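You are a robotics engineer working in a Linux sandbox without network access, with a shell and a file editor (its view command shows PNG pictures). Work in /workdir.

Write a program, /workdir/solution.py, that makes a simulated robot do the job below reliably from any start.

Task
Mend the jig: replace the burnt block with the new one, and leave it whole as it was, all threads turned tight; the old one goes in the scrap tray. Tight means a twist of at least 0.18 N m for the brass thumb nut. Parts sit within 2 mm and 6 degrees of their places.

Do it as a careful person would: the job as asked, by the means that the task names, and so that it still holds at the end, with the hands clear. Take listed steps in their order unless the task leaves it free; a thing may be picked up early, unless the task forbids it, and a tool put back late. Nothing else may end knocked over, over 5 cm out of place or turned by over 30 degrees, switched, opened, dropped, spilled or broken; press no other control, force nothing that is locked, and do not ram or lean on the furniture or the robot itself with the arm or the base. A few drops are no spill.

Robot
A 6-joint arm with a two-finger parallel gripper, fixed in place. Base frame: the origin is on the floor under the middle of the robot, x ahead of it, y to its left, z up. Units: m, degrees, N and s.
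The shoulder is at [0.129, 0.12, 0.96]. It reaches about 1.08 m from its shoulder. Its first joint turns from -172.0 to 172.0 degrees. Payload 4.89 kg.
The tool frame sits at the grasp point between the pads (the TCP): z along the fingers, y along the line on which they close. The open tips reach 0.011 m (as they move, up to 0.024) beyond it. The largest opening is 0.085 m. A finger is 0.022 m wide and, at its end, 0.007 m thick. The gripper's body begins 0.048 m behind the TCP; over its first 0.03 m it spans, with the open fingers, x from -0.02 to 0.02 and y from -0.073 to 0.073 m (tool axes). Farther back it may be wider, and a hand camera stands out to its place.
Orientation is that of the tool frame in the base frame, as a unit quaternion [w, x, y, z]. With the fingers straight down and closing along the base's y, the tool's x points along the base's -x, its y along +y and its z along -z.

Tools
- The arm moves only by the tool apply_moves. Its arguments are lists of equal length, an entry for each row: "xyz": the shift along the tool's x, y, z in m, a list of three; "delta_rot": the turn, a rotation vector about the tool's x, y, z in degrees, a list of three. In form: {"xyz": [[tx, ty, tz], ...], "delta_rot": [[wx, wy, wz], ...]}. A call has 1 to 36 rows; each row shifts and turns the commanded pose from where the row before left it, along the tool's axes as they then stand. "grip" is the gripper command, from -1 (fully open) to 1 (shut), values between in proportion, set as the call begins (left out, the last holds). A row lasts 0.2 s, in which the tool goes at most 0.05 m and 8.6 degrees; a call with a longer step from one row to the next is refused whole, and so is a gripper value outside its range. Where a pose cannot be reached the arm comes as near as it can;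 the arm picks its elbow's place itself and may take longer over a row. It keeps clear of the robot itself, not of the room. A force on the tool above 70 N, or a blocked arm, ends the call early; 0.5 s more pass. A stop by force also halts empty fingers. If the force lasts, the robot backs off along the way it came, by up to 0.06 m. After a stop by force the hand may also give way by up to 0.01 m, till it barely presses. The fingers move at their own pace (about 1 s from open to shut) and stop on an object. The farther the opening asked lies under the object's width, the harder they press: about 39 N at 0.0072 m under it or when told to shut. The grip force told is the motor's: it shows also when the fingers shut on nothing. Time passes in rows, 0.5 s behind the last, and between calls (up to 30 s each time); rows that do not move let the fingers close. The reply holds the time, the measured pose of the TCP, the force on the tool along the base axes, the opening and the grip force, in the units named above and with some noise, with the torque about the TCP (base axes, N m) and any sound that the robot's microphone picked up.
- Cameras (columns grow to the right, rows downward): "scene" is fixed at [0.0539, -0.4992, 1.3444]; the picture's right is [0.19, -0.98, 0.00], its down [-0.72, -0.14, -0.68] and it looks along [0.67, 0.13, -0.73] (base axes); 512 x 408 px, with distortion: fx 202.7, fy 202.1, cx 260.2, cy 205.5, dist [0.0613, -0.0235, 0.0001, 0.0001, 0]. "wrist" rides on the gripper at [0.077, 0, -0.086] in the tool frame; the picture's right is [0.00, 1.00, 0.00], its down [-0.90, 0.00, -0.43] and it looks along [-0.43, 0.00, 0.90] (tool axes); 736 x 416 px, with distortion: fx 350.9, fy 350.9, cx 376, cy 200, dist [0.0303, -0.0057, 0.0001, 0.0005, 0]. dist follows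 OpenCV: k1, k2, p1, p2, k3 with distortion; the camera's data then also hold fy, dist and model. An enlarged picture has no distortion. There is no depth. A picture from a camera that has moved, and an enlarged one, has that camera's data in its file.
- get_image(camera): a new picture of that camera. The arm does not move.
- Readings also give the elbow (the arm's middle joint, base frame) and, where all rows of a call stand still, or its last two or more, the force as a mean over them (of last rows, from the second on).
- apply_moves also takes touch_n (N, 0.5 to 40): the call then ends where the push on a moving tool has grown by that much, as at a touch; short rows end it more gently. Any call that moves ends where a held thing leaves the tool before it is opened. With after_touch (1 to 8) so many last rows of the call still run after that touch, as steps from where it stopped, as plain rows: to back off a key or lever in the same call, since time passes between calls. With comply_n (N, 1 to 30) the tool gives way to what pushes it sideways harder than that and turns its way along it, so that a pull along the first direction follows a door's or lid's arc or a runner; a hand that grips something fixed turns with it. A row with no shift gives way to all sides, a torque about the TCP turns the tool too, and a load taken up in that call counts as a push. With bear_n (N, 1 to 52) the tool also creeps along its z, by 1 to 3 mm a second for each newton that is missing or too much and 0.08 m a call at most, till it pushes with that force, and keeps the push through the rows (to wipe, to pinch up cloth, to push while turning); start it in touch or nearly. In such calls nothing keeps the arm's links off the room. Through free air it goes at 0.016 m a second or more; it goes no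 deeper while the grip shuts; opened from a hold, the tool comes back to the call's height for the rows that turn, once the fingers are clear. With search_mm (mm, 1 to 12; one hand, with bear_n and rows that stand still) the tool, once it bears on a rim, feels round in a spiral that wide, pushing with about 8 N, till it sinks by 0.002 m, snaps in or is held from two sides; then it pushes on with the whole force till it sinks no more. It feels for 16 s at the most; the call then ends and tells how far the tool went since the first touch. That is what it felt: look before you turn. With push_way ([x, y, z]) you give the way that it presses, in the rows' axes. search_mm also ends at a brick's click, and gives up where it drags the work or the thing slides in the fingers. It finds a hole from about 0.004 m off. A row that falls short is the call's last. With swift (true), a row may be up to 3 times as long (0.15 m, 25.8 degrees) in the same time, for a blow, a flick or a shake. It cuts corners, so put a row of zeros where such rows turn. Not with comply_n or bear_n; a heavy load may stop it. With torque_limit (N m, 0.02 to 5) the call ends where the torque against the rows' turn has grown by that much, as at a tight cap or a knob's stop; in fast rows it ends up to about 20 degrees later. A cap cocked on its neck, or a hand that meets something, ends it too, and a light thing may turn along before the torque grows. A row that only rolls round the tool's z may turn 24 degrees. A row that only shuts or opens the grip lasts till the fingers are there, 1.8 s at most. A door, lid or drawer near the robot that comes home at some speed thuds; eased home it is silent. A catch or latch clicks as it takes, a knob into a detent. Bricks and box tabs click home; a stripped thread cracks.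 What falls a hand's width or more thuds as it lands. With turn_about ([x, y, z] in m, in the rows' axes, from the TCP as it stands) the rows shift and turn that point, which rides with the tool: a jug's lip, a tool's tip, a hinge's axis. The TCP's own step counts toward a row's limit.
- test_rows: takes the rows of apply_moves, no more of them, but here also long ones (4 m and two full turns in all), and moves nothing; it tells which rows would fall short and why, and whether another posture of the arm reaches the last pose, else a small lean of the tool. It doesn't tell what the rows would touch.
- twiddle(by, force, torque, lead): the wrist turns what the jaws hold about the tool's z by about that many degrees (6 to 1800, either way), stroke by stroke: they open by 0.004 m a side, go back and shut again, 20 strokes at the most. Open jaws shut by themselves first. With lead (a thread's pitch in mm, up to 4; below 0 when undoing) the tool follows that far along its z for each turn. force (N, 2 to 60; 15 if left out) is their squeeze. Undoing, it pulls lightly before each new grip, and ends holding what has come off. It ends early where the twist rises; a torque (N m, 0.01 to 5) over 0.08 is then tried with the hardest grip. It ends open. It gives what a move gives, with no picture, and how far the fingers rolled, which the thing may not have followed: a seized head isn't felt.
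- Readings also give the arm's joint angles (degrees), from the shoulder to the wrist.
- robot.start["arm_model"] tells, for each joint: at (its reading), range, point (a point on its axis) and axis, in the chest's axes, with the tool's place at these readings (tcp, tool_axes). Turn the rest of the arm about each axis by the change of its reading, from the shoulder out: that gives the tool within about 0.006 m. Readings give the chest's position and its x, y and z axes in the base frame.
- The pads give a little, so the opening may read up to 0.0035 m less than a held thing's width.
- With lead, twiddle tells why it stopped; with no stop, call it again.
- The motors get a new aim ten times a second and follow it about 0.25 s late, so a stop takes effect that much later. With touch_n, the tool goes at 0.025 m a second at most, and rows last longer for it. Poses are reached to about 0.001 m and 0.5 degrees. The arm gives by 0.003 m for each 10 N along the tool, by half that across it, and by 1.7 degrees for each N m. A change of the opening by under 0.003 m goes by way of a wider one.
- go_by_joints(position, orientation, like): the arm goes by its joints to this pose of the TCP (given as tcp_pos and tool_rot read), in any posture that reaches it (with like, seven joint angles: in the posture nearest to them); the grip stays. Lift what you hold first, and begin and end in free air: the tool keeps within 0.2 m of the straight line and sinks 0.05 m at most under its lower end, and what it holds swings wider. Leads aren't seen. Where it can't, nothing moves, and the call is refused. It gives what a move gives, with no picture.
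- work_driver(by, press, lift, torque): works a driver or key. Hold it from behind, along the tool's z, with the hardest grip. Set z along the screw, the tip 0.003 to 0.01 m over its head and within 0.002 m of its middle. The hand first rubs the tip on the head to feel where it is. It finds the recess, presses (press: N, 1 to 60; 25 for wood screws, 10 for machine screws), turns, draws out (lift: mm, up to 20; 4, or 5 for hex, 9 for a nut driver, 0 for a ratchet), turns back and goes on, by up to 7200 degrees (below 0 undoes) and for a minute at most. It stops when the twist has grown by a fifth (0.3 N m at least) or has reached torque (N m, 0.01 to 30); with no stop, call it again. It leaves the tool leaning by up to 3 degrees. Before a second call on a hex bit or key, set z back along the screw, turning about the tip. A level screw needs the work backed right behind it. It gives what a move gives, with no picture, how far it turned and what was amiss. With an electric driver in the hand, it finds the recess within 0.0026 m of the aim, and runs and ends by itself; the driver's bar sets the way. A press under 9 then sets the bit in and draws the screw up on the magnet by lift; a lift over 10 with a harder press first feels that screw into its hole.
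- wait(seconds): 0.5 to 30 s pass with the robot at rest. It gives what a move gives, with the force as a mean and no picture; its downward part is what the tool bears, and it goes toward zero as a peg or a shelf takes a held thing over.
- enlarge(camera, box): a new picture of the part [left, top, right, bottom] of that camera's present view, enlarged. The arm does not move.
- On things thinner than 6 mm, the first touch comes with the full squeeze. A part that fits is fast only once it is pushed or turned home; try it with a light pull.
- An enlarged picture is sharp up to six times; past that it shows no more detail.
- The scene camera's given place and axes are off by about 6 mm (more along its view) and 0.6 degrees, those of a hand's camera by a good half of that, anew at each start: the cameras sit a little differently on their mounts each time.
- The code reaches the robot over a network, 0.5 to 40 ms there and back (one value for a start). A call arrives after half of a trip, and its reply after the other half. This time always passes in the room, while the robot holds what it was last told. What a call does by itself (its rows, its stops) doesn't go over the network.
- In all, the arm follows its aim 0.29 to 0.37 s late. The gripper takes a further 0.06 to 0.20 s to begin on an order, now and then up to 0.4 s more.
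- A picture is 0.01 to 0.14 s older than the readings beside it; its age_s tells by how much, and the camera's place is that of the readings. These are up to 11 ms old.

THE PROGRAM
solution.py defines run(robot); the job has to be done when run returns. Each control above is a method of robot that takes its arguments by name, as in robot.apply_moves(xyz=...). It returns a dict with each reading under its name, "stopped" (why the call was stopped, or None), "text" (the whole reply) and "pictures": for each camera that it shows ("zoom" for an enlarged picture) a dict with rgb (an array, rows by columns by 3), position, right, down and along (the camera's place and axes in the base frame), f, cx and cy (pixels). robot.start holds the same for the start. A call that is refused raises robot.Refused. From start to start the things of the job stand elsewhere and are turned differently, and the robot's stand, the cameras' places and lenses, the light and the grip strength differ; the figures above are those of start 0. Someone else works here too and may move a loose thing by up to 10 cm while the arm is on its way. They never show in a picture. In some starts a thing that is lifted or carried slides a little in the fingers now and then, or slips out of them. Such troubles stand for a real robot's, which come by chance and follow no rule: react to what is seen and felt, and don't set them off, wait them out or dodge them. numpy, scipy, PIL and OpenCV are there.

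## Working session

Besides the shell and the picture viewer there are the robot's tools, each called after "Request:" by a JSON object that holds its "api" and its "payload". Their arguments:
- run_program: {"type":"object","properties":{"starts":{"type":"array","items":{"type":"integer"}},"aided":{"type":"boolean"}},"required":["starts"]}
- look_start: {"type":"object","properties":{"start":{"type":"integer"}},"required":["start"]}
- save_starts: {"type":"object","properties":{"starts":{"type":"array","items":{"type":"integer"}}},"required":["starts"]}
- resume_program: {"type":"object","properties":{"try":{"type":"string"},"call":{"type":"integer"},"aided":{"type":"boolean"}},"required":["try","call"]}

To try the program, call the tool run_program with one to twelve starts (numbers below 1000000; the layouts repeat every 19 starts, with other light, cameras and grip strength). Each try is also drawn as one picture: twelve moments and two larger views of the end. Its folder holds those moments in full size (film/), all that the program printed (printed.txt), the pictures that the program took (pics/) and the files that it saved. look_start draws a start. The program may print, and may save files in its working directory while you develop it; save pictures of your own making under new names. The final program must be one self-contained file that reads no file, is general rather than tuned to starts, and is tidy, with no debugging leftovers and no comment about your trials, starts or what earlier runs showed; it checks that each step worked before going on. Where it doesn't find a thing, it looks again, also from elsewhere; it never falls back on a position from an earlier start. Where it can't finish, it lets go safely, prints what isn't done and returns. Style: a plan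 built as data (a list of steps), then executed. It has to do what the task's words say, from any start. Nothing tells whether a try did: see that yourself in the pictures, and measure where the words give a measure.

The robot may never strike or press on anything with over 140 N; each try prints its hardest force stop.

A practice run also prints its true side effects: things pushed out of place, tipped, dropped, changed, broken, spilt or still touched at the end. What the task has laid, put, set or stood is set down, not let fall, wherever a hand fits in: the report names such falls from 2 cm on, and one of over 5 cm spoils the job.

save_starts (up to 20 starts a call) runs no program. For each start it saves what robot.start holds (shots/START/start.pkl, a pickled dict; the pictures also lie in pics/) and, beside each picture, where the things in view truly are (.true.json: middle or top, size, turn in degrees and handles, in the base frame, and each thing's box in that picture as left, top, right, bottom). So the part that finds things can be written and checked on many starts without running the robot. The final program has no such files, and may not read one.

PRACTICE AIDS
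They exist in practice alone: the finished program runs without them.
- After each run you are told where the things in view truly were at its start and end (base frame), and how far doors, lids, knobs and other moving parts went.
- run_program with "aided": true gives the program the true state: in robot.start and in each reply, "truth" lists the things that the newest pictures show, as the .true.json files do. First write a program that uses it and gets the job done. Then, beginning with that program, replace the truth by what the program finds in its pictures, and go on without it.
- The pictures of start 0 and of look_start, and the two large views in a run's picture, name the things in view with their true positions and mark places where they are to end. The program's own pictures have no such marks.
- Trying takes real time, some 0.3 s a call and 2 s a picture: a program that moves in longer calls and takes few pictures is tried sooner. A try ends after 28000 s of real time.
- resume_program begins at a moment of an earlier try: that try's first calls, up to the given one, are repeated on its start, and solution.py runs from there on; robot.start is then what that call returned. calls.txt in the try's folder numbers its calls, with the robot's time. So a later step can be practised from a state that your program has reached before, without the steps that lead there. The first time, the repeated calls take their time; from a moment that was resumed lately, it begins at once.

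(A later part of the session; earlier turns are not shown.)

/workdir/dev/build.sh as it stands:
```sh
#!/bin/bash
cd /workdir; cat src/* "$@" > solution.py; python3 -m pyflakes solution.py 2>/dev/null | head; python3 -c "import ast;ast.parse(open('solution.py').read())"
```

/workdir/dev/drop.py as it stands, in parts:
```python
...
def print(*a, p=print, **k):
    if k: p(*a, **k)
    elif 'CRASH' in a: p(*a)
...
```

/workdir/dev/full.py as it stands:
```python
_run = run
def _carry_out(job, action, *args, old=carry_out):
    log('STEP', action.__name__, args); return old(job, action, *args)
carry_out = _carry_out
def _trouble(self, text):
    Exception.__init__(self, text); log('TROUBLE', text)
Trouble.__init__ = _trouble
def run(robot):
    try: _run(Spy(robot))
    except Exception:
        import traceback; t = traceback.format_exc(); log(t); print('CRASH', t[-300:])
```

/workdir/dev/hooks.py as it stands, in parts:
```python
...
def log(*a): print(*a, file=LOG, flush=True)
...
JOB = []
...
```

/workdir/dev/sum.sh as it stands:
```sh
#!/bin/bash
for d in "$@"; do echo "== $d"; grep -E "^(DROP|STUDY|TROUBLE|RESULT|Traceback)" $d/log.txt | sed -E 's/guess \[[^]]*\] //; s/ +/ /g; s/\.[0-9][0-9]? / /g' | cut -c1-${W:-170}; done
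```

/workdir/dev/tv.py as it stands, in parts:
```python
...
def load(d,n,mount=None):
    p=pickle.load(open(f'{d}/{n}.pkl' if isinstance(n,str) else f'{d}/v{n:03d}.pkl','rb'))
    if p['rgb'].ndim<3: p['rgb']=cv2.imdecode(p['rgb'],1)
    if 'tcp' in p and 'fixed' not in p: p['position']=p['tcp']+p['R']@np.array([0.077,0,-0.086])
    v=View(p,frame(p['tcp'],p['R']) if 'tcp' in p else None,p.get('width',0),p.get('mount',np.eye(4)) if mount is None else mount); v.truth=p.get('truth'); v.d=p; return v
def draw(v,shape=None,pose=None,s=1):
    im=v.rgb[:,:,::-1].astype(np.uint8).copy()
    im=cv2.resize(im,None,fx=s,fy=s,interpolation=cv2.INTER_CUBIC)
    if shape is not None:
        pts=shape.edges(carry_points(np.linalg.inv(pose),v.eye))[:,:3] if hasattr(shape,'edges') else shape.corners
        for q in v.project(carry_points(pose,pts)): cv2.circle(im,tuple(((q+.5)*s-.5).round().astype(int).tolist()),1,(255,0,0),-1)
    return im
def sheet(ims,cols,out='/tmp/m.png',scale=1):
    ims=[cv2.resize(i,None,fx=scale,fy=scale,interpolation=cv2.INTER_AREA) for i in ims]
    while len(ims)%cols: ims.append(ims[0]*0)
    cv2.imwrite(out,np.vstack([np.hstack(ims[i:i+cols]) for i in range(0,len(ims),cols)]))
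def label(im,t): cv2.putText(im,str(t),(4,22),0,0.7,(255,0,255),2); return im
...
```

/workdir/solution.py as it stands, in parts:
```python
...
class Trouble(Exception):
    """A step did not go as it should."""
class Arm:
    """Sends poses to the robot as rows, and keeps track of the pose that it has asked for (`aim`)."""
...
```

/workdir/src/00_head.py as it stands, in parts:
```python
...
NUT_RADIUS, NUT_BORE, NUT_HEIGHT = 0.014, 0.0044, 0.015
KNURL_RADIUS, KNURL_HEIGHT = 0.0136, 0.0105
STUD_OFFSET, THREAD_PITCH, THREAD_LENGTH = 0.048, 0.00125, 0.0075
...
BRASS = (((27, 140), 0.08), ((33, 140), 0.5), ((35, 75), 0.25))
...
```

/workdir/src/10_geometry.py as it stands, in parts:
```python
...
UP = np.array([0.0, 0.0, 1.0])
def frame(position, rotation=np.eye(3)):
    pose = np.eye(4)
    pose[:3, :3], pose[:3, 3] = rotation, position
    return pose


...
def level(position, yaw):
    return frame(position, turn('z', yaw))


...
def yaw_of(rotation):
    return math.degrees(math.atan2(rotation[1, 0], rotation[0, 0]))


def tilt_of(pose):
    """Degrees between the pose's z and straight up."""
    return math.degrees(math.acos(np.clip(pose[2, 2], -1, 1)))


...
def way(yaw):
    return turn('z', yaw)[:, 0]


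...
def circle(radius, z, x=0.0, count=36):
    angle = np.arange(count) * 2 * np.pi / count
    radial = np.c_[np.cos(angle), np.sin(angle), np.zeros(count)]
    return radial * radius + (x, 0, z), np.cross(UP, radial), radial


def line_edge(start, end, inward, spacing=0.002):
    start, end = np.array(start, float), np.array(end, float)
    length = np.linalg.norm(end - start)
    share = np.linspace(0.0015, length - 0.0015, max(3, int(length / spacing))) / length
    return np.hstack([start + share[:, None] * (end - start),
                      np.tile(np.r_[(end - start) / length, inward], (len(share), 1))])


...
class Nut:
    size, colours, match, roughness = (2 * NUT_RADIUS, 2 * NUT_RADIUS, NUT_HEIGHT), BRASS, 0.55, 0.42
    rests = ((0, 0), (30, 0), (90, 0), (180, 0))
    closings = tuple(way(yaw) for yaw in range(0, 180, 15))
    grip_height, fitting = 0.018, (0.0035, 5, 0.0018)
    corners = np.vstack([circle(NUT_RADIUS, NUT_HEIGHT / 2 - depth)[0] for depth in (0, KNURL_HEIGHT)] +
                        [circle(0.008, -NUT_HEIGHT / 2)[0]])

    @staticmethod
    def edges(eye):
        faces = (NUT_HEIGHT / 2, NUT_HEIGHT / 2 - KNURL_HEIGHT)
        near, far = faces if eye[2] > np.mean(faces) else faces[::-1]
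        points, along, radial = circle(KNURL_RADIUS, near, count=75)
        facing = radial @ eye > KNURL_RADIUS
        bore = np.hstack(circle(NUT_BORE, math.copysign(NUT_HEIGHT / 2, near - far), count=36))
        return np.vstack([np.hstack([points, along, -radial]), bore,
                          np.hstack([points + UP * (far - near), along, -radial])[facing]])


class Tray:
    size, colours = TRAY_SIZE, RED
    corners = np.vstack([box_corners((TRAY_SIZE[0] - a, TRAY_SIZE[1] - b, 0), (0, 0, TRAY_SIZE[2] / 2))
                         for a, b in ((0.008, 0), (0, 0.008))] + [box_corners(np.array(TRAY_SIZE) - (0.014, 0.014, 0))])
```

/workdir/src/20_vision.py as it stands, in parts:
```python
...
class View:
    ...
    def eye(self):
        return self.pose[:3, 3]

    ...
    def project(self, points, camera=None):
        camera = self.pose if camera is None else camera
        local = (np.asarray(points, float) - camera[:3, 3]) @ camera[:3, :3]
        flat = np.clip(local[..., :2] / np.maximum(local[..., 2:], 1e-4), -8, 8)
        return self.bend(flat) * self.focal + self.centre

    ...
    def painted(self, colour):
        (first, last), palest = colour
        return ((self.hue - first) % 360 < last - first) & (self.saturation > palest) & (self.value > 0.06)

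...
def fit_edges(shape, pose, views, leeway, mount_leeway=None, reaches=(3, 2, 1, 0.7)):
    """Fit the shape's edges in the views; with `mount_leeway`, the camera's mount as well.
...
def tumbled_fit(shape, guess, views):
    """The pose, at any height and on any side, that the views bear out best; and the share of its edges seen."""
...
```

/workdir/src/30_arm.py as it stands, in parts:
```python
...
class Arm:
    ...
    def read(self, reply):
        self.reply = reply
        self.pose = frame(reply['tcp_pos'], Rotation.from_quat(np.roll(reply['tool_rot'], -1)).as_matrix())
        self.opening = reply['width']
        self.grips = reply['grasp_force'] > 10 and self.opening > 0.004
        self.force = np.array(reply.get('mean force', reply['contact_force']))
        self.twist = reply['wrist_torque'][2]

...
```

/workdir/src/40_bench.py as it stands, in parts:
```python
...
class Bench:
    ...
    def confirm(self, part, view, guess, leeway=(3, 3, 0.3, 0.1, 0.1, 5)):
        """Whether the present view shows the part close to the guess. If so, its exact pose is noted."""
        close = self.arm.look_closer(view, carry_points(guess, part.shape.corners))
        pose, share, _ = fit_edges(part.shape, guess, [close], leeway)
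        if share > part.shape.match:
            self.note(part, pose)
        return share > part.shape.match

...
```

View /workdir/runs/026_start100/film.png

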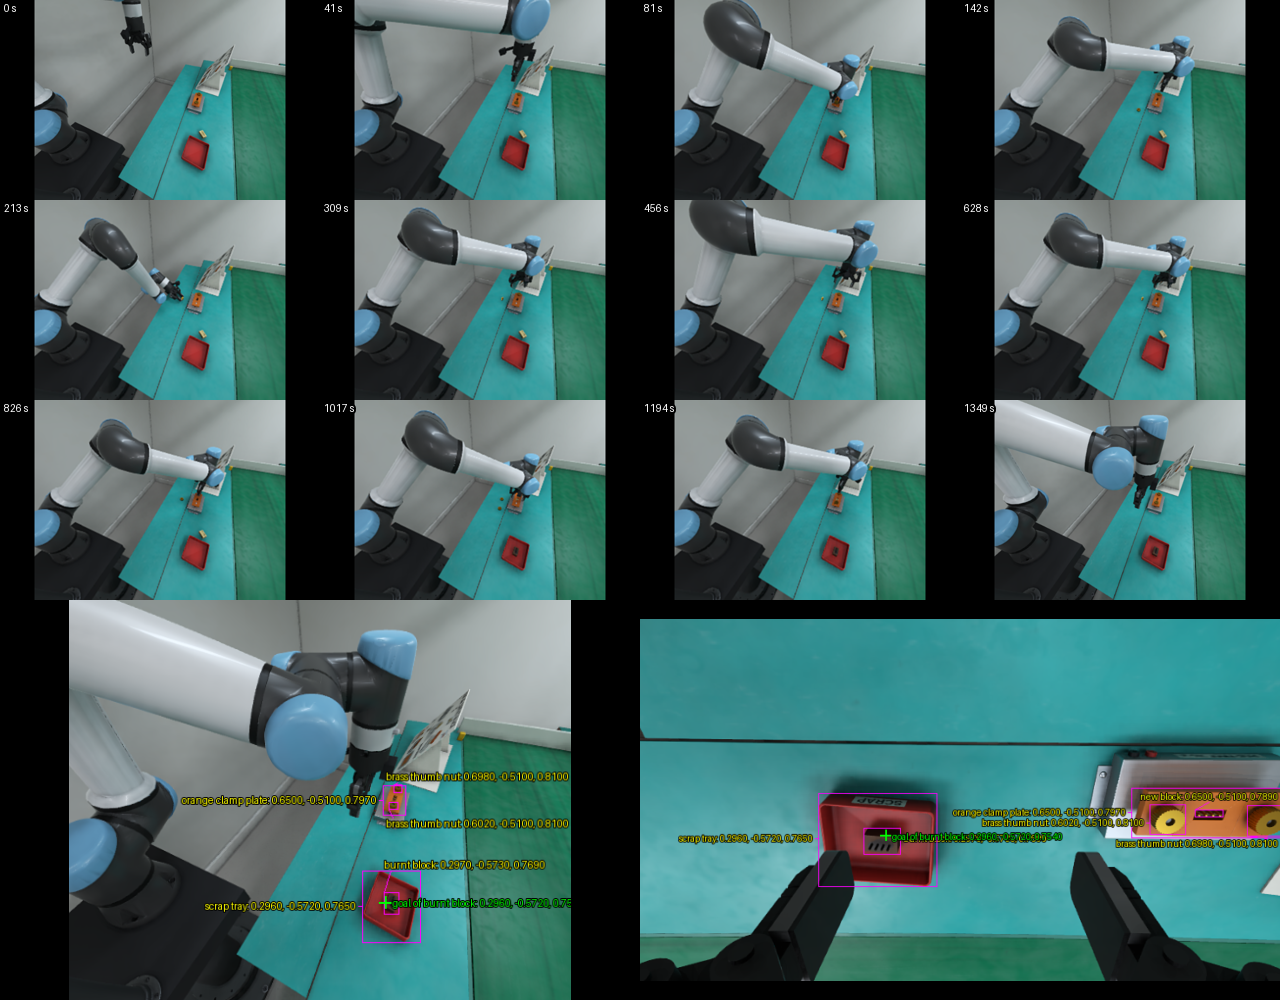

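```bash
cd /workdir; grep -E "view .*study.look_closer|edges Nut at \[ 6[45]|TROUBLE" runs/026_start100/log.txt | cut -c1-60 | awk '{ if ($1=="view") v=v" "$2; else if (v!="") {print v, $0; v=""} }' | head -20; cat > /tmp/a.py <<'E'
exec(open('dev/tv.py').read())
d='runs/026_start100'
import re
L=open(d+'/log.txt').read().split('\n')
i=[k for k,l in enumerate(L) if 'edges Nut at [ 649.83' in l][0]
ns=[int(l.split()[1]) for l in L[:i] if 'study.look_closer' in l][-3:]
vs=[load(d,n) for n in ns]
pose,share=tumbled_fit(Nut,level((0.65,-0.405,0.77),0),vs); print(ns,pose[:3,3],tilt_of(pose),share)
ims=[]
for v in vs:
    im=draw(v,Nut,pose,2); c=(v.project(pose[:3,3])*2).astype(int); ims.append(im[max(0,c[1]-250):,max(0,c[0]-250):][:500,:500])
for v in vs:
    im=cv2.resize((v.painted(BRASS[0])*255).astype(np.uint8),None,fx=2,fy=2); c=(v.project(pose[:3,3])*2).astype(int); ims.append(np.dstack([im]*3)[max(0,c[1]-250):,max(0,c[0]-250):][:500,:500])
sheet([cv2.resize(i,(420,420)) for i in ims],3)
E
python3 /tmp/a.py
```

```text
 15 17 19 22 24 26 31 33 35    edges Nut at [ 649.83 -400.94  764.93] yaw -1.3 moved [ 0
 40 42 44 50 52 54 TROUBLE the near nut is not to be seen
 57 59 61    edges Nut at [ 650.   -401.02  764.36] yaw -1.2 moved [ 0
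 66 68 70 76 78 80 TROUBLE the near nut is not to be seen
 83 85 87    edges Nut at [ 649.78 -400.71  765.03] yaw -1.7 moved [ 0
 92 94 96 102 104 106 TROUBLE the near nut is not to be seen
 109 111 113    edges Nut at [ 649.91 -401.08  764.27] yaw -1.8 moved [ 0
 118 120 122 128 130 132 TROUBLE the near nut is not to be seen
 135 137 139    edges Nut at [ 649.94 -400.98  764.86] yaw -1.0 moved [ 0
 144 146 148 154 156 158 TROUBLE the near nut is not to be seen
 161 163 165    edges Nut at [ 649.71 -400.76  765.62] yaw -4.6 moved [ 1
 170 172 174    edges Nut at [ 647.87 -398.42  758.55] yaw 133.5 moved [ 
 181 183 185 TROUBLE the burnt block has been moved
[31, 33, 35] [ 0.65 -0.4   0.77] 92.34810159791164 0.54421768707483
```

View /tmp/m.png

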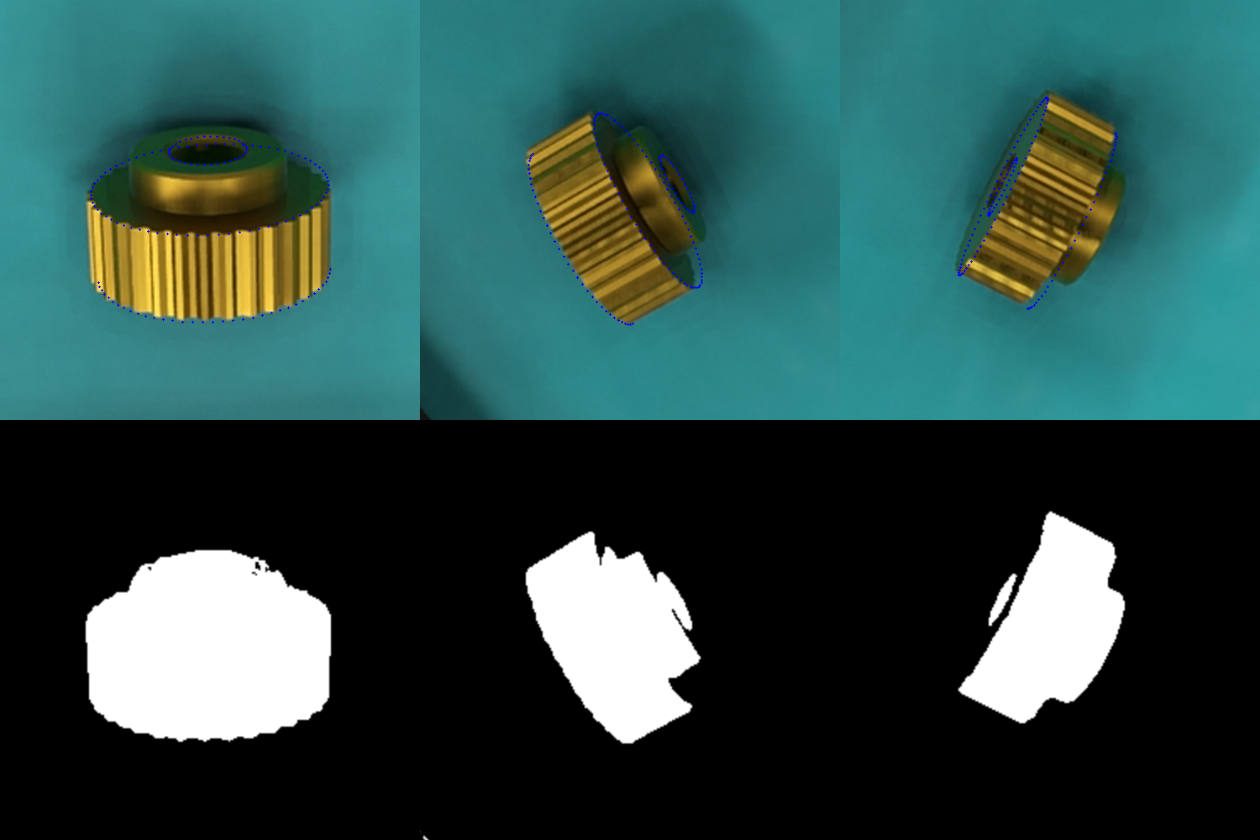

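```bash
cd /workdir; cat > dev/nuts.py <<'E'
exec(open('dev/tv.py').read())
import re, ast
from multiprocessing import Pool
cases=[]; seen=set()
for d in sorted(glob.glob('runs/024_*')+glob.glob('runs/02[7-9]_*')+glob.glob('runs/03*')):
    for l in open(d+'/log.txt'):
        m=re.match(r'STUDY \w+ nut view (\d+) (\w+) guess \[(.*?)\].* true (.*)',l)
        if m:
            g=np.array(m[3].split(),float)/1e3; t=ast.literal_eval(m[4]); key=(d,tuple((g/0.02).round()),t and t[1])
            if key not in seen: seen.add(key); cases.append((d,int(m[1]),g,t))
cases+=[('runs/026_start100',35,np.array([.65,-.405,.77]),([.650,-.403,.764],90)),('runs/026_start100',139,np.array([.65,-.405,.77]),([.650,-.403,.764],90)),('runs/026_start100',26,np.array([.535,-.408,.77]),([.536,-.409,.757],180))]
def one(c):
    d,n,g,t=c; vs=[load(d,k) for k in (n-4,n-2,n)]
    pose,share=tumbled_fit(Nut,level(g,0),vs)
    real=t and np.linalg.norm(np.array(t[0][:2])-g[:2])<0.05
    return (bool(real),'%s v%d share %.2f tilt %.0f/%s err %s'%(d[5:],n,share,tilt_of(pose),t and t[1],((pose[:3,3]-t[0])*1e3).round(0) if real else ''),share)
with Pool(8) as p: R=p.map(one,cases)
for r in R:
    if r[0] and (r[2]<0.8 or '-a' in sys.argv): print(r[1])
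print('real',sum(r[0] for r in R),'false shares',sorted(round(r[2],2) for r in R if not r[0])[-8:])
E
python3 dev/nuts.py > /tmp/before.txt; python3 - <<'E'
s=open('src/10_geometry.py').read()
a=s.index("        faces = (NUT_HEIGHT / 2, NUT_HEIGHT / 2 - KNURL_HEIGHT)"); b=s.index("class Tray:")
s=s[:a]+'''        """A flat face that is seen at a low angle mirrors the bench, so then only the round sides count."""
        top, aside = NUT_HEIGHT / 2, np.hypot(*eye[:2])
        rims = [(KNURL_RADIUS, top, 1), (KNURL_RADIUS, top - KNURL_HEIGHT, -1)]
        rows = []
        if abs(eye[2]) < 0.7 * aside:
            rims.append((COLLAR_RADIUS, -top, -1))
            for side in (-1, 1):
                radial = way(yaw_of(eye[:, None]) + side * math.degrees(math.acos(KNURL_RADIUS / aside)))
                rows.append(line_edge(*(radius * radial + UP * z for radius, z, _ in rims[:2]), -radial, 0.0006))
        for radius, z, outward in rims:
            points, along, radial = circle(radius, z, count=round(radius / 0.00018))
            if outward * eye[2] > 0.7 * aside:
                rows += [np.hstack([points, along, -radial]), np.hstack(circle(NUT_BORE, outward * top))]
            else:
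                rows.append(np.hstack([points, along, 0 * radial - outward * UP])[radial @ eye > radius])
        return np.vstack(rows)


'''+s[b:]
s=s.replace("[circle(0.008, -NUT_HEIGHT / 2)[0]]","[circle(COLLAR_RADIUS, -NUT_HEIGHT / 2)[0]]")
open('src/10_geometry.py','w').write(s)
s=open('src/00_head.py').read().replace("KNURL_RADIUS, KNURL_HEIGHT = 0.0136, 0.0105","KNURL_RADIUS, KNURL_HEIGHT, COLLAR_RADIUS = 0.0136, 0.0105, 0.009"); open('src/00_head.py','w').write(s)
E
python3 dev/nuts.py > /tmp/after.txt; cat /tmp/before.txt; echo; cat /tmp/after.txt; nproc
```

```text
024_start1 v37 share 0.79 tilt 176/180 err [ 0.  0. -1.]
024_start1 v46 share 0.64 tilt 88/90 err [-0. -1. -0.]
024_start1 v259 share 0.61 tilt 4/0 err [ 1. -1. -1.]
024_start3 v97 share 0.76 tilt 176/180 err [ 0.  0. -1.]
024_start8 v95 share 0.72 tilt 175/180 err [-0. -1. -1.]
024_start8 v104 share 0.60 tilt 92/90 err [-3. -5. -0.]
024_start8 v113 share 0.75 tilt 175/180 err [ 0. -0. -1.]
024_start8 v122 share 0.61 tilt 88/90 err [ 0. -1. -1.]
024_start9 v94 share 0.59 tilt 91/90 err [0. 1. 3.]
024_start9 v158 share 0.78 tilt 175/180 err [ 1. -0. -0.]
024_start9 v167 share 0.68 tilt 87/90 err [-1. -1. -1.]
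026_start100 v35 share 0.54 tilt 92/90 err [-0.  2.  1.]
026_start100 v139 share 0.53 tilt 93/90 err [-0.  2.  1.]
026_start100 v26 share 0.79 tilt 175/180 err [-0.  0. -0.]
real 20 false shares [0.0, 0.0, 0.0, 0.0, 0.0, 0.0, 0.0, 0.88]

024_start1 v37 share 0.76 tilt 176/180 err [ 0.  0. -1.]
024_start1 v259 share 0.61 tilt 5/0 err [ 1. -1. -1.]
024_start3 v97 share 0.76 tilt 176/180 err [ 0.  0. -1.]
024_start8 v95 share 0.74 tilt 175/180 err [-0. -1. -1.]
024_start8 v113 share 0.75 tilt 175/180 err [ 0. -0. -1.]
024_start9 v158 share 0.79 tilt 175/180 err [ 1. -0. -0.]
026_start100 v26 share 0.79 tilt 175/180 err [-0.  0. -0.]
real 20 false shares [0.0, 0.0, 0.0, 0.0, 0.0, 0.0, 0.0, 0.91]
2
```

```bash
cd /workdir; for h in 0.0095 0.010 0.011; do sed -i -E "s/^(KNURL_RADIUS, KNURL_HEIGHT, COLLAR_RADIUS = 0.0136, )[0-9.]+/\1$h/" src/00_head.py; echo H $h; python3 dev/nuts.py -a | awk '/share 0|share 1/ {split($6,a,"/"); s[a[2]]+=$4; t[a[2]]+=a[1]; n[a[2]]++} END {for (k in s) printf "  true %s n %d share %.3f tilt %.1f\n", k, n[k], s[k]/n[k], t[k]/n[k]}'; done
```

```text
H 0.0095
  true 0 n 6 share 0.823 tilt 2.2
  true 90 n 7 share 0.820 tilt 87.3
  true 180 n 7 share 0.740 tilt 174.0
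H 0.010
  true 0 n 6 share 0.823 tilt 2.7
  true 90 n 7 share 0.910 tilt 89.3
  true 180 n 7 share 0.751 tilt 174.6
H 0.011
  true 0 n 6 share 0.830 tilt 3.2
  true 90 n 7 share 0.740 tilt 90.7
  true 180 n 7 share 0.799 tilt 176.1
```

```bash
cd /workdir; cat > /tmp/a.py <<'E'
exec(open('dev/tv.py').read())
items=[]
for d in sorted(glob.glob('runs/026_*'))[:8]:
    ns=[int(l.split()[1]) for l in open(d+'/log.txt') if l.startswith('   view') and 'is_down.confirm.look_closer' in l][:2]
    for n,name in zip(ns,('near nut','far nut')):
        v=load(d,n); items.append((v,v.d['jig']@frame(((1 if name[0]=='n' else -1)*STUD_OFFSET,0,0.0125))))
for H in (0.0095,0.010,0.0105,0.011):
    KNURL_HEIGHT=H; R=[]
    for v,home in items:
        pose,share,_=fit_edges(Nut,home,[v],(0.3,0.3,3,0.1,0.1,1)); R.append([*((pose[:3,3]-home[:3,3])*1e3),share])
    R=np.array(R); print(H,R.mean(0),R.std(0),R[:,3].min())
E
python3 /tmp/a.py
```

```text
0.0095 [-0.05 -0.06  0.15  0.78] [0.07 0.1  0.28 0.03] 0.726027397260274
0.01 [-0.05 -0.06  0.15  0.78] [0.07 0.1  0.28 0.03] 0.726027397260274
0.0105 [-0.04 -0.06  0.15  0.78] [0.07 0.1  0.28 0.03] 0.726027397260274
0.011 [-0.04 -0.06  0.15  0.77] [0.08 0.1  0.28 0.03] 0.726027397260274
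```

```bash
cd /workdir; sed -i -E "s/^(KNURL_RADIUS, KNURL_HEIGHT, COLLAR_RADIUS = 0.0136, )[0-9.]+/\10.010/" src/00_head.py; grep KNURL_RADIUS, src/00_head.py; sed -n '1,/^Bench.study = _study/p' dev/drop.py > dev/slip.py; cat >> dev/slip.py <<'E'
SL = dict(n=0, step=0, rng=None, log=[])
def _follow(self, waypoints, opening=None, old=Arm.follow, **options):
    j = JOB[0]
    if SL['rng'] is None and j.parts: SL['rng'] = np.random.default_rng(int(abs(j.jig[0, 3] * 1e9)) % 1000000)
    dist = np.linalg.norm(waypoints[-1][:3, 3] - self.aim[:3, 3]) if len(waypoints) else 0
    if j.held and not options and opening is None and dist > 0.012 and SL['n'] < 5 and SL['step'] < 1 and SL['rng'].random() < (0.3 if dist > 0.06 else 0.15):
        SL['n'] += 1; SL['step'] += 1; name = j.held.name
        start = self.aim; k = int(SL['rng'].integers(0, len(waypoints)))
        if k: old(self, waypoints[:k])
        try: old(self, waypoints[k:k + 2] + [waypoints[min(k + 1, len(waypoints) - 1)]] * 2, self.opening + 0.012)
        except Trouble: pass
        log('DROP', name, 'view', COUNT[0], 't', round(self.reply['t'])); SL['log'].append(name[-5:])
        raise Trouble('dropped')
    return old(self, waypoints, opening, **options)
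Arm.follow = _follow
def _co(job, action, *args, old=carry_out):
    SL['step'] = 0; t0 = job.arm.reply['t']; r = old(job, action, *args)
    if SL['step'] or not r: log('RESULT', action.__name__, args, r, '%ds' % (job.arm.reply['t'] - t0)); SL['log'].append('%s %ds' % ('ok' if r else 'FAIL', job.arm.reply['t'] - t0))
    return r
carry_out = _co
def print(*a, p=print, **k):
    if k: p(*a, **k)
    elif 'CRASH' in a: p(*a)
    elif a[0].startswith(('Not done', 'The jig')): p(a[0][:60], ' '.join(SL['log']))
E
dev/build.sh dev/hooks.py dev/full.py dev/slip.py; python3 -c "import ast;ast.parse(open('solution.py').read())"
```

```text
KNURL_RADIUS, KNURL_HEIGHT, COLLAR_RADIUS = 0.0136, 0.010, 0.009
```

Request:
{"api": "run_program", "payload": {"starts": [0,2,3,4,5,6,7,8,9,10,11,12], "aided": true}}

```text
start 0: the program ran to its end; ended at 1707 s after 1165 calls; force stops 0; side effects: tj nut1 on the floor; picture: runs/027_start0/film.png
truly, at the start (base frame, m): orange clamp plate middle [0.65, -0.61, 0.797], turned 180.0 degrees; new block middle [0.507, -0.483, 0.765], turned -163.0 degrees; brass thumb nut middle [0.698, -0.61, 0.81], turned -180.0 degrees; brass thumb nut middle [0.602, -0.61, 0.81], turned -180.0 degrees; scrap tray top [0.463, -0.743, 0.754], turned -177.0 degrees
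truly, at the end (base frame, m): orange clamp plate middle [0.65, -0.61, 0.797], turned -180.0 degrees; new block middle [0.507, -0.483, 0.765], turned -163.0 degrees; brass thumb nut middle [0.698, -0.61, 0.81], turned -180.0 degrees; burnt block middle [0.65, -0.61, 0.789], turned 180.0 degrees; scrap tray top [0.463, -0.743, 0.754], turned -177.0 degrees; scrap tray middle [0.463, -0.743, 0.765], turned -177.0 degrees
Not done: take off the near nut; take off the far nut; take  r nut FAIL 1645s

start 2: the program ran to its end; ended at 919 s after 609 calls; force stops 0; side effects: tj burnt was dropped, not set down; picture: runs/027_start2/film.png
truly, at the start (base frame, m): orange clamp plate middle [0.7, -0.51, 0.797], turned 180.0 degrees; new block middle [0.669, -0.386, 0.765], turned 41.0 degrees; brass thumb nut middle [0.748, -0.51, 0.81], turned -180.0 degrees; brass thumb nut middle [0.652, -0.51, 0.81], turned -180.0 degrees; scrap tray top [0.428, -0.646, 0.754], turned 173.0 degrees
truly, at the end (base frame, m): orange clamp plate middle [0.494, -0.512, 0.755], turned 180.0 degrees; new block middle [0.669, -0.386, 0.765], turned 41.0 degrees; brass thumb nut middle [0.568, -0.42, 0.757], turned 99.0 degrees; brass thumb nut middle [0.596, -0.617, 0.757], turned 104.0 degrees; burnt block middle [0.581, -0.537, 0.762], turned 103.0 degrees; scrap tray top [0.428, -0.646, 0.754], turned 173.0 degrees; scrap tray middle [0.428, -0.646, 0.765], turned 173.0 degrees
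Not done: put the burnt block in the scrap tray; fit the new plate ok 57s block FAIL 619s

start 3: the program ran to its end; ended at 768 s after 477 calls; force stops 0; side effects: none; picture: runs/027_start3/film.png
truly, at the start (base frame, m): orange clamp plate middle [0.785, 0.205, 0.797], turned -135.0 degrees; new block middle [0.893, 0.15, 0.765], turned 111.0 degrees; brass thumb nut middle [0.819, 0.239, 0.81], turned -135.0 degrees; brass thumb nut middle [0.751, 0.171, 0.81], turned -135.0 degrees; burnt block middle [0.785, 0.205, 0.789], turned -135.0 degrees; scrap tray top [0.614, 0.031, 0.754], turned 106.0 degrees; scrap tray middle [0.614, 0.031, 0.765], turned 106.0 degrees
truly, at the end (base frame, m): orange clamp plate middle [0.785, 0.206, 0.797], turned -135.0 degrees; new block middle [0.785, 0.205, 0.789], turned -135.0 degrees; brass thumb nut middle [0.819, 0.239, 0.81], turned 115.0 degrees; brass thumb nut middle [0.751, 0.171, 0.81], turned -151.0 degrees; burnt block middle [0.615, 0.03, 0.769], turned 107.0 degrees; scrap tray top [0.614, 0.031, 0.754], turned 106.0 degrees; scrap tray middle [0.614, 0.031, 0.765], turned 106.0 degrees
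The jig is mended. block ok 75s r nut ok 162s

start 4: the program ran to its end; ended at 953 s after 630 calls; force stops 0; side effects: none; picture: runs/027_start4/film.png
truly, at the start (base frame, m): orange clamp plate middle [0.65, -0.56, 0.797], turned 180.0 degrees; new block middle [0.454, -0.553, 0.765], turned -138.0 degrees; brass thumb nut middle [0.698, -0.56, 0.81], turned -180.0 degrees; brass thumb nut middle [0.602, -0.56, 0.81], turned -180.0 degrees; burnt block middle [0.65, -0.56, 0.789], turned 180.0 degrees; scrap tray top [0.388, -0.656, 0.754], turned 175.0 degrees
truly, at the end (base frame, m): orange clamp plate middle [0.65, -0.56, 0.797], turned 180.0 degrees; new block middle [0.65, -0.56, 0.789], turned 0.0 degrees; brass thumb nut middle [0.698, -0.56, 0.81], turned 52.0 degrees; brass thumb nut middle [0.602, -0.56, 0.81], turned -62.0 degrees; burnt block middle [0.39, -0.656, 0.769], turned 175.0 degrees; scrap tray top [0.388, -0.656, 0.754], turned 175.0 degrees; scrap tray middle [0.388, -0.656, 0.765], turned 175.0 degrees
The jig is mended. r nut ok 135s plate ok 67s block ok 69s plate ok 85s r nut ok 212s

start 5: the program ran to its end; ended at 513 s after 352 calls; force stops 0; side effects: none; picture: runs/027_start5/film.png
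truly, at the start (base frame, m): orange clamp plate middle [0.65, -0.51, 0.797], turned 180.0 degrees; new block middle [0.411, -0.593, 0.765], turned -137.0 degrees; brass thumb nut middle [0.698, -0.51, 0.81], turned -180.0 degrees; brass thumb nut middle [0.602, -0.51, 0.81], turned -180.0 degrees; burnt block middle [0.65, -0.51, 0.789], turned 180.0 degrees; scrap tray top [0.296, -0.572, 0.754], turned 175.0 degrees; scrap tray middle [0.296, -0.572, 0.765], turned 175.0 degrees
truly, at the end (base frame, m): orange clamp plate middle [0.647, -0.439, 0.768], turned -180.0 degrees; new block middle [0.411, -0.593, 0.765], turned -137.0 degrees; brass thumb nut middle [0.561, -0.404, 0.757], turned 105.0 degrees; brass thumb nut middle [0.627, -0.35, 0.757], turned 105.0 degrees; burnt block middle [0.65, -0.51, 0.789], turned 180.0 degrees; scrap tray top [0.296, -0.572, 0.754], turned 175.0 degrees; scrap tray middle [0.296, -0.572, 0.765], turned 175.0 degrees
Not done: take off the plate; put the burnt block in the scr plate FAIL 266s

start 6: the program ran to its end; ended at 1144 s after 673 calls; force stops 0; side effects: none; picture: runs/027_start6/film.png
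truly, at the start (base frame, m): orange clamp plate middle [0.82, 0.24, 0.797], turned -135.0 degrees; new block middle [0.74, 0.107, 0.765], turned 51.0 degrees; brass thumb nut middle [0.854, 0.274, 0.81], turned -135.0 degrees; brass thumb nut middle [0.786, 0.206, 0.81], turned -135.0 degrees; scrap tray top [0.66, -0.016, 0.754], turned -99.0 degrees
truly, at the end (base frame, m): orange clamp plate middle [0.82, 0.24, 0.797], turned -135.0 degrees; new block middle [0.74, 0.107, 0.765], turned 51.0 degrees; brass thumb nut middle [0.854, 0.274, 0.81], turned -135.0 degrees; burnt block middle [0.82, 0.24, 0.789], turned -135.0 degrees; scrap tray top [0.66, -0.016, 0.754], turned -99.0 degrees; scrap tray middle [0.66, -0.016, 0.765], turned -99.0 degrees
Not done: take off the near nut; take off the far nut; take  r nut FAIL 1076s

start 7: the program ran to its end; ended at 929 s after 596 calls; force stops 0; side effects: none; picture: runs/027_start7/film.png
truly, at the start (base frame, m): orange clamp plate middle [0.6, -0.56, 0.797], turned 180.0 degrees; new block middle [0.522, -0.636, 0.765], turned -124.0 degrees; brass thumb nut middle [0.648, -0.56, 0.81], turned -180.0 degrees; brass thumb nut middle [0.552, -0.56, 0.81], turned -180.0 degrees; burnt block middle [0.6, -0.56, 0.789], turned 180.0 degrees; scrap tray top [0.354, -0.526, 0.754], turned 127.0 degrees; scrap tray middle [0.354, -0.526, 0.765], turned 127.0 degrees
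truly, at the end (base frame, m): orange clamp plate middle [0.6, -0.56, 0.797], turned 180.0 degrees; new block middle [0.6, -0.56, 0.789], turned 0.0 degrees; brass thumb nut middle [0.648, -0.56, 0.81], turned 43.0 degrees; brass thumb nut middle [0.552, -0.56, 0.81], turned -43.0 degrees; burnt block middle [0.353, -0.527, 0.769], turned 126.0 degrees; scrap tray top [0.354, -0.526, 0.754], turned 127.0 degrees; scrap tray middle [0.354, -0.526, 0.765], turned 127.0 degrees
The jig is mended. r nut ok 145s plate ok 57s r nut ok 182s r nut ok 169s

start 8: the program ran to its end; ended at 1051 s after 667 calls; force stops 0; side effects: tj burnt was dropped, not set down; picture: runs/027_start8/film.png
truly, at the start (base frame, m): orange clamp plate middle [0.65, -0.51, 0.797], turned 180.0 degrees; new block middle [0.519, -0.374, 0.765], turned 96.0 degrees; brass thumb nut middle [0.698, -0.51, 0.81], turned -180.0 degrees; brass thumb nut middle [0.602, -0.51, 0.81], turned -180.0 degrees; burnt block middle [0.65, -0.51, 0.789], turned 180.0 degrees; scrap tray top [0.472, -0.591, 0.754], turned 103.0 degrees; scrap tray middle [0.472, -0.591, 0.765], turned 103.0 degrees
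truly, at the end (base frame, m): orange clamp plate middle [0.38, -0.44, 0.755], turned 180.0 degrees; new block middle [0.519, -0.374, 0.765], turned 96.0 degrees; brass thumb nut middle [0.58, -0.425, 0.757], turned 101.0 degrees; brass thumb nut middle [0.648, -0.404, 0.757], turned 105.0 degrees; burnt block middle [0.441, -0.596, 0.766], turned 103.0 degrees; scrap tray top [0.471, -0.591, 0.754], turned 103.0 degrees; scrap tray middle [0.471, -0.591, 0.765], turned 103.0 degrees
Not done: put the burnt block in the scrap tray; fit the new plate ok 56s block FAIL 741s

start 9: the program ran to its end; ended at 632 s after 446 calls; force stops 0; side effects: none; picture: runs/027_start9/film.png
truly, at the start (base frame, m): orange clamp plate middle [0.6, -0.56, 0.797], turned 180.0 degrees; new block middle [0.604, -0.68, 0.765], turned 76.0 degrees; brass thumb nut middle [0.648, -0.56, 0.81], turned -180.0 degrees; brass thumb nut middle [0.552, -0.56, 0.81], turned -180.0 degrees; burnt block middle [0.6, -0.56, 0.789], turned 180.0 degrees; scrap tray top [0.303, -0.649, 0.754], turned 154.0 degrees; scrap tray middle [0.303, -0.649, 0.765], turned 154.0 degrees
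truly, at the end (base frame, m): orange clamp plate middle [0.625, -0.808, 0.755], turned 146.0 degrees; new block middle [0.6, -0.56, 0.789], turned -180.0 degrees; brass thumb nut middle [0.501, -0.459, 0.757], turned 105.0 degrees; brass thumb nut middle [0.594, -0.453, 0.757], turned -106.0 degrees; burnt block middle [0.302, -0.648, 0.769], turned 154.0 degrees; scrap tray top [0.303, -0.649, 0.754], turned 154.0 degrees; scrap tray middle [0.303, -0.649, 0.765], turned 154.0 degrees
Not done: put the plate back; screw on the near nut; screw o ok 148s plate ok 56s block ok 102s FAIL 143s

start 10: the program ran to its end; ended at 900 s after 564 calls; force stops 0; side effects: none; picture: runs/027_start10/film.png
truly, at the start (base frame, m): orange clamp plate middle [0.82, 0.17, 0.797], turned -135.0 degrees; new block middle [0.755, 0.027, 0.765], turned -131.0 degrees; brass thumb nut middle [0.854, 0.204, 0.81], turned -135.0 degrees; brass thumb nut middle [0.786, 0.136, 0.81], turned -135.0 degrees; burnt block middle [0.82, 0.17, 0.789], turned -135.0 degrees; scrap tray top [0.611, -0.092, 0.754], turned -142.0 degrees
truly, at the end (base frame, m): orange clamp plate middle [0.82, 0.17, 0.797], turned -135.0 degrees; new block middle [0.82, 0.17, 0.789], turned -135.0 degrees; brass thumb nut middle [0.854, 0.204, 0.81], turned -36.0 degrees; brass thumb nut middle [0.786, 0.136, 0.81], turned -142.0 degrees; burnt block middle [0.61, -0.09, 0.769], turned -141.0 degrees; scrap tray top [0.611, -0.092, 0.754], turned -142.0 degrees; scrap tray middle [0.611, -0.092, 0.765], turned -142.0 degrees
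The jig is mended. r nut ok 145s r nut ok 137s plate ok 57s block ok 65s block ok 72s

start 11: the program ran to its end; ended at 1087 s after 668 calls; force stops 0; side effects: none; picture: runs/027_start11/film.png
truly, at the start (base frame, m): orange clamp plate middle [0.75, -0.51, 0.797], turned 180.0 degrees; new block middle [0.614, -0.46, 0.765], turned -81.0 degrees; brass thumb nut middle [0.798, -0.51, 0.81], turned -180.0 degrees; brass thumb nut middle [0.702, -0.51, 0.81], turned -180.0 degrees; burnt block middle [0.75, -0.51, 0.789], turned 180.0 degrees; scrap tray top [0.481, -0.563, 0.754], turned -159.0 degrees; scrap tray middle [0.481, -0.563, 0.765], turned -159.0 degrees
truly, at the end (base frame, m): orange clamp plate middle [0.75, -0.51, 0.797], turned -180.0 degrees; new block middle [0.75, -0.51, 0.789], turned 0.0 degrees; brass thumb nut middle [0.798, -0.51, 0.81], turned 9.0 degrees; brass thumb nut middle [0.702, -0.51, 0.81], turned -177.0 degrees; burnt block middle [0.482, -0.564, 0.769], turned -159.0 degrees; scrap tray top [0.481, -0.563, 0.754], turned -159.0 degrees; scrap tray middle [0.481, -0.563, 0.765], turned -159.0 degrees
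The jig is mended. r nut ok 155s r nut ok 169s plate ok 66s plate ok 68s r nut ok 304s

start 12: the program ran to its end; ended at 1160 s after 727 calls; force stops 0; side effects: none; picture: runs/027_start12/film.png
truly, at the start (base frame, m): orange clamp plate middle [0.65, -0.61, 0.797], turned 180.0 degrees; new block middle [0.495, -0.626, 0.765], turned 59.0 degrees; brass thumb nut middle [0.698, -0.61, 0.81], turned -180.0 degrees; brass thumb nut middle [0.602, -0.61, 0.81], turned -180.0 degrees; burnt block middle [0.65, -0.61, 0.789], turned 180.0 degrees; scrap tray top [0.355, -0.711, 0.754], turned 174.0 degrees
truly, at the end (base frame, m): orange clamp plate middle [0.65, -0.61, 0.797], turned 180.0 degrees; new block middle [0.65, -0.61, 0.789], turned -180.0 degrees; brass thumb nut middle [0.698, -0.61, 0.81], turned -28.0 degrees; brass thumb nut middle [0.602, -0.61, 0.81], turned 110.0 degrees; burnt block middle [0.356, -0.711, 0.769], turned 174.0 degrees; scrap tray top [0.355, -0.711, 0.754], turned 174.0 degrees; scrap tray middle [0.355, -0.711, 0.765], turned 174.0 degrees
The jig is mended. r nut ok 148s r nut ok 162s plate ok 69s plate ok 105s r nut ok 350s
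```

```bash
cd /workdir; for s in 2 8 5 9 6; do echo == $s; tac runs/027_start$s/log.txt | sed '/^DROP/q' | tac | grep -E "^(DROP|STUDY|TROUBLE)" | sed -E 's/ +/ /g; s/\.[0-9][0-9]? / /g; s/got \[[^]]*\]//' | cut -c1-150 | head -9; done
```

```text
== 2
DROP burnt block view 27 t 306
TROUBLE dropped
STUDY burnt block view 34 False guess [ 592 -614 770.16]  tilt 0 true ([0.581, -0.537, 0.762], 90, [0.75, 0.774])
STUDY burnt block view 41 False guess [ 668 -385 770.16]  tilt 0 true None
STUDY burnt block view 48 False guess [ 565 -418 770.16]  tilt 0 true ([0.581, -0.537, 0.762], 90, [0.75, 0.774])
TROUBLE the burnt block is not to be seen
STUDY burnt block view 60 False guess [ 592 -614 770.16]  tilt 0 true ([0.581, -0.537, 0.762], 90, [0.75, 0.774])
STUDY burnt block view 67 False guess [ 567 -420 770.16]  tilt 0 true ([0.581, -0.537, 0.762], 90, [0.75, 0.774])
STUDY burnt block view 73 False guess [ 667 -385 770.16]  tilt 0 true None
== 8
DROP burnt block view 31 t 319
TROUBLE dropped
STUDY burnt block view 38 False guess [ 445 -596 770.52]  tilt 0 true ([0.441, -0.596, 0.766], 90, [0.754, 0.778])
STUDY burnt block view 44 False guess [ 575 -427 770.52]  tilt 0 true ([0.441, -0.596, 0.766], 90, [0.754, 0.778])
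STUDY burnt block view 51 False guess [ 518 -375 770.52]  tilt 0 true ([0.441, -0.596, 0.766], 90, [0.754, 0.778])
STUDY burnt block view 60 False guess [ 645 -407 770.52]  tilt 0 true ([0.441, -0.596, 0.766], 90, [0.754, 0.778])
TROUBLE the burnt block is not to be seen
STUDY burnt block view 70 True guess [ 445 -596 770.52]  tilt 89 true ([0.441, -0.596, 0.766], 90, [0.754, 0.778])
TROUBLE the burnt block has been moved
== 5
DROP plate view 16 t 252
TROUBLE dropped
STUDY plate view 23 True guess [ 650 -438 769.99]  tilt 31 true ([0.647, -0.439, 0.768], 149, [0.75, 0.785])
TROUBLE stopped in row 1: the held thing left the tool; the commanded pose is now the measured one
STUDY plate view 37 True guess [ 649 -441 769.99]  tilt 32 true ([0.647, -0.441, 0.768], 148, [0.75, 0.786])
TROUBLE the fingers have missed the plate
STUDY plate view 51 True guess [ 651 -443 769.99]  tilt 35 true ([0.648, -0.443, 0.769], 146, [0.75, 0.788])
TROUBLE stopped in row 1: the held thing left the tool; the commanded pose is now the measured one
STUDY plate view 65 True guess [ 650 -448 769.99]  tilt 39 true ([0.647, -0.447, 0.77], 141, [0.75, 0.79])
== 9
DROP new block view 48 t 400
TROUBLE dropped
STUDY new block view 55 True guess [ 535 -686 770.27]  tilt 90 true ([0.535, -0.688, 0.762], 90, [0.75, 0.774])
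TROUBLE stopped in row 1: the held thing left the tool; the commanded pose is now the measured one
STUDY plate view 83 True guess [ 590 -655 770.27]  tilt 0 true ([0.592, -0.663, 0.755], 180, [0.75, 0.76])
TROUBLE the plate has been moved
TROUBLE the fingers have missed the plate
TROUBLE the fingers have missed the plate
TROUBLE the fingers have missed the plate
== 6
DROP near nut view 12 t 137
TROUBLE dropped
STUDY near nut view 19 False guess [891 278 769 ]  tilt 0 true ([0.854, 0.274, 0.81], 0, [0.802, 0.817])
STUDY near nut view 27 False guess [909 288 769 ]  tilt 0 true ([0.854, 0.274, 0.81], 0, [0.802, 0.817])
STUDY near nut view 34 False guess [880 300 769 ]  tilt 0 true ([0.854, 0.274, 0.81], 0, [0.802, 0.817])
STUDY near nut view 42 False guess [735 109 769 ]  tilt 0 true ([0.854, 0.274, 0.81], 0, [0.802, 0.817])
STUDY near nut view 50 False guess [863 314 769 ]  tilt 0 true ([0.854, 0.274, 0.81], 0, [0.802, 0.817])
TROUBLE the near nut is not to be seen
STUDY near nut view 57 False guess [891 278 769 ]  tilt 0 true ([0.854, 0.274, 0.81], 0, [0.802, 0.817])
```

```bash
cd /workdir; cat > /tmp/a.py <<'E'
exec(open('dev/tv.py').read())
ims=[]
for s,ns in ((2,(28,35,42)),(8,(34,36,38)),(5,(18,20,22)),(6,(13,20,28))):
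    for n in ns:
        v=load('runs/027_start%d'%s,n); ims.append(label(cv2.resize(draw(v),(552,312)),'s%d v%d'%(s,n)))
sheet(ims,3)
import json
for n in range(13,60):
    v=load('runs/027_start6',n); T=[t['centre'] for t in v.truth if 'nut' in t['name']]
    if len(T)>1: print(n,T); break
E
python3 /tmp/a.py; grep -A42 "STEP fit ('plate" runs/027_start9/log.txt | grep -v "view\|rest" | cut -c1-200 | head -24
```

```text
13 [[0.854, 0.274, 0.81], [0.094, 0.144, 0.06]]
STEP fit ('plate',)
306 t484 go.move.follow r7 p[ 356.1 -485.1  867.8] h-180.3 l[-0.2 -0.3] F[-0.6  0.9 -0.4] T[-0.01 -0.01  0.  ] w85.1 g0 
   edges Plate at [ 355.01 -484.83  754.58] yaw 180.0 moved [ 0.08  0.02  0.12 -0.    0.01  0.06] share 1.00
311 t487 go.move.follow r2 p[ 354.9 -486.   807.9] h-180.3 l[-0.3  0. ] F[ 0.6 -0.5 -0.3] T[ 0.   -0.01 -0.01] w80.3 g0 
   edges Plate at [ 355.04 -484.82  754.82] yaw 180.0 moved [-0.03 -0.01  0.25 -0.    0.02  0.01] share 0.97
315 t490 grasp.move.follow r1 p[ 355.4 -485.1  800.5] h-180.3 l[-0.3 -0.1] F[ 0.1 -0.4  0.7] T[ 0.03 -0.03  0.  ] w68.5 g0 
316 t492 grasp.feel.follow r8 p[ 355.8 -482.7  771.9] h-180.3 l[-0.3 -0.1] F[ 0.7 -0.3  1. ] T[0.   0.01 0.02] w68.5 g0 
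317 t494 grasp.set_opening.follow r1 p[ 355.9 -482.8  772.4] h-180.3 l[-0.3 -0.1] F[-0.2  0.1  0.3] T[ 0.01  0.2  -0.05] w52.2 g39 
318 t496 grasp.feel.follow r8 p[ 355.3 -483.5  800.3] h-180.3 l[-0.3 -0.1] F[-0.4 -0.2 -0.7] T[-0.02  0.    0.  ] w52.2 g38 
   edges Plate at [ 354.53 -483.59  782.57] yaw 179.9 moved [ 0.87  0.1  -0.39  0.02 -0.06  0.28] share 0.97
321 t499 rise.move.follow r2 p[ 354.8 -484.6  868.2] h-180.5 l[-0.3 -0.1] F[ 0.2  0.1 -0.1] T[-0.01  0.    0.01] w52.2 g39 
322 t501 go.move.follow r7 p[ 602.  -559.2  870. ] h-180.3 l[-0.2 -0.1] F[ 0.2 -0.7  0.5] T[ 0.01 -0.01  0.02] w41.2 g0 
323 t502 go.move.follow r1 p[ 602.1 -559.6  870.9] h-180.3 l[-0.2 -0.1] F[ 0.1 -0.8  0.1] T[ 0.06  0.03 -0.01] w0.0 g15 stopped in row 1: the held thing left the tool; the commanded pose is now the me
TROUBLE stopped in row 1: the held thing left the tool; the commanded pose is now the measured one
325 t504 regroup.set_opening.follow r1 p[ 602.  -559.5  870.4] h-180.3 l[-0.2 -0.1] F[ 0.  -0.1  0.3] T[0.   0.04 0.  ] w9.9 g0 
326 t505 go.move.follow r6 p[ 601.  -560.6  946.1] h-226.0 l[0. 0.] F[-0.9 -0.2  0.2] T[ 0.04  0.01 -0.01] w84.7 g0 
329 t509 go.move.follow r9 p[ 588.8 -655.8  886.8] h68.7 l[0.1 0.2] F[0.3 0.1 0. ] T[-0.01 -0.01  0.05] w84.7 g0 
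333 t512 go.move.follow r8 p[ 591.2 -655.8  886.5] h-231.1 l[-0.   0.3] F[ 0.2 -0.6  0. ] T[0.01 0.   0.  ] w84.7 g0 
337 t516 go.move.follow r8 p[ 591.  -655.8  886.5] h-170.9 l[-0.1  0.2] F[0.3 0.8 0.1] T[0.01 0.02 0.  ] w84.7 g0 
   edges Plate at [ 592.7  -663.53  754.78] yaw -11.0 moved [-0.47  0.39  1.15 -1.52 -0.88  0.18] share 0.88
   edges Plate at [ 592.7  -663.53  754.77] yaw -11.0 moved [-0.46 -0.32 -1.24 -0.89  0.82 -0.13] share 0.87
342 t525 go.move.follow r3 p[ 592.6 -663.7  866.5] h-191.3 l[-0.1  0.2] F[ 0.7 -0.8 -0.4] T[ 0.01 -0.03  0.03] w80.2 g0 
```

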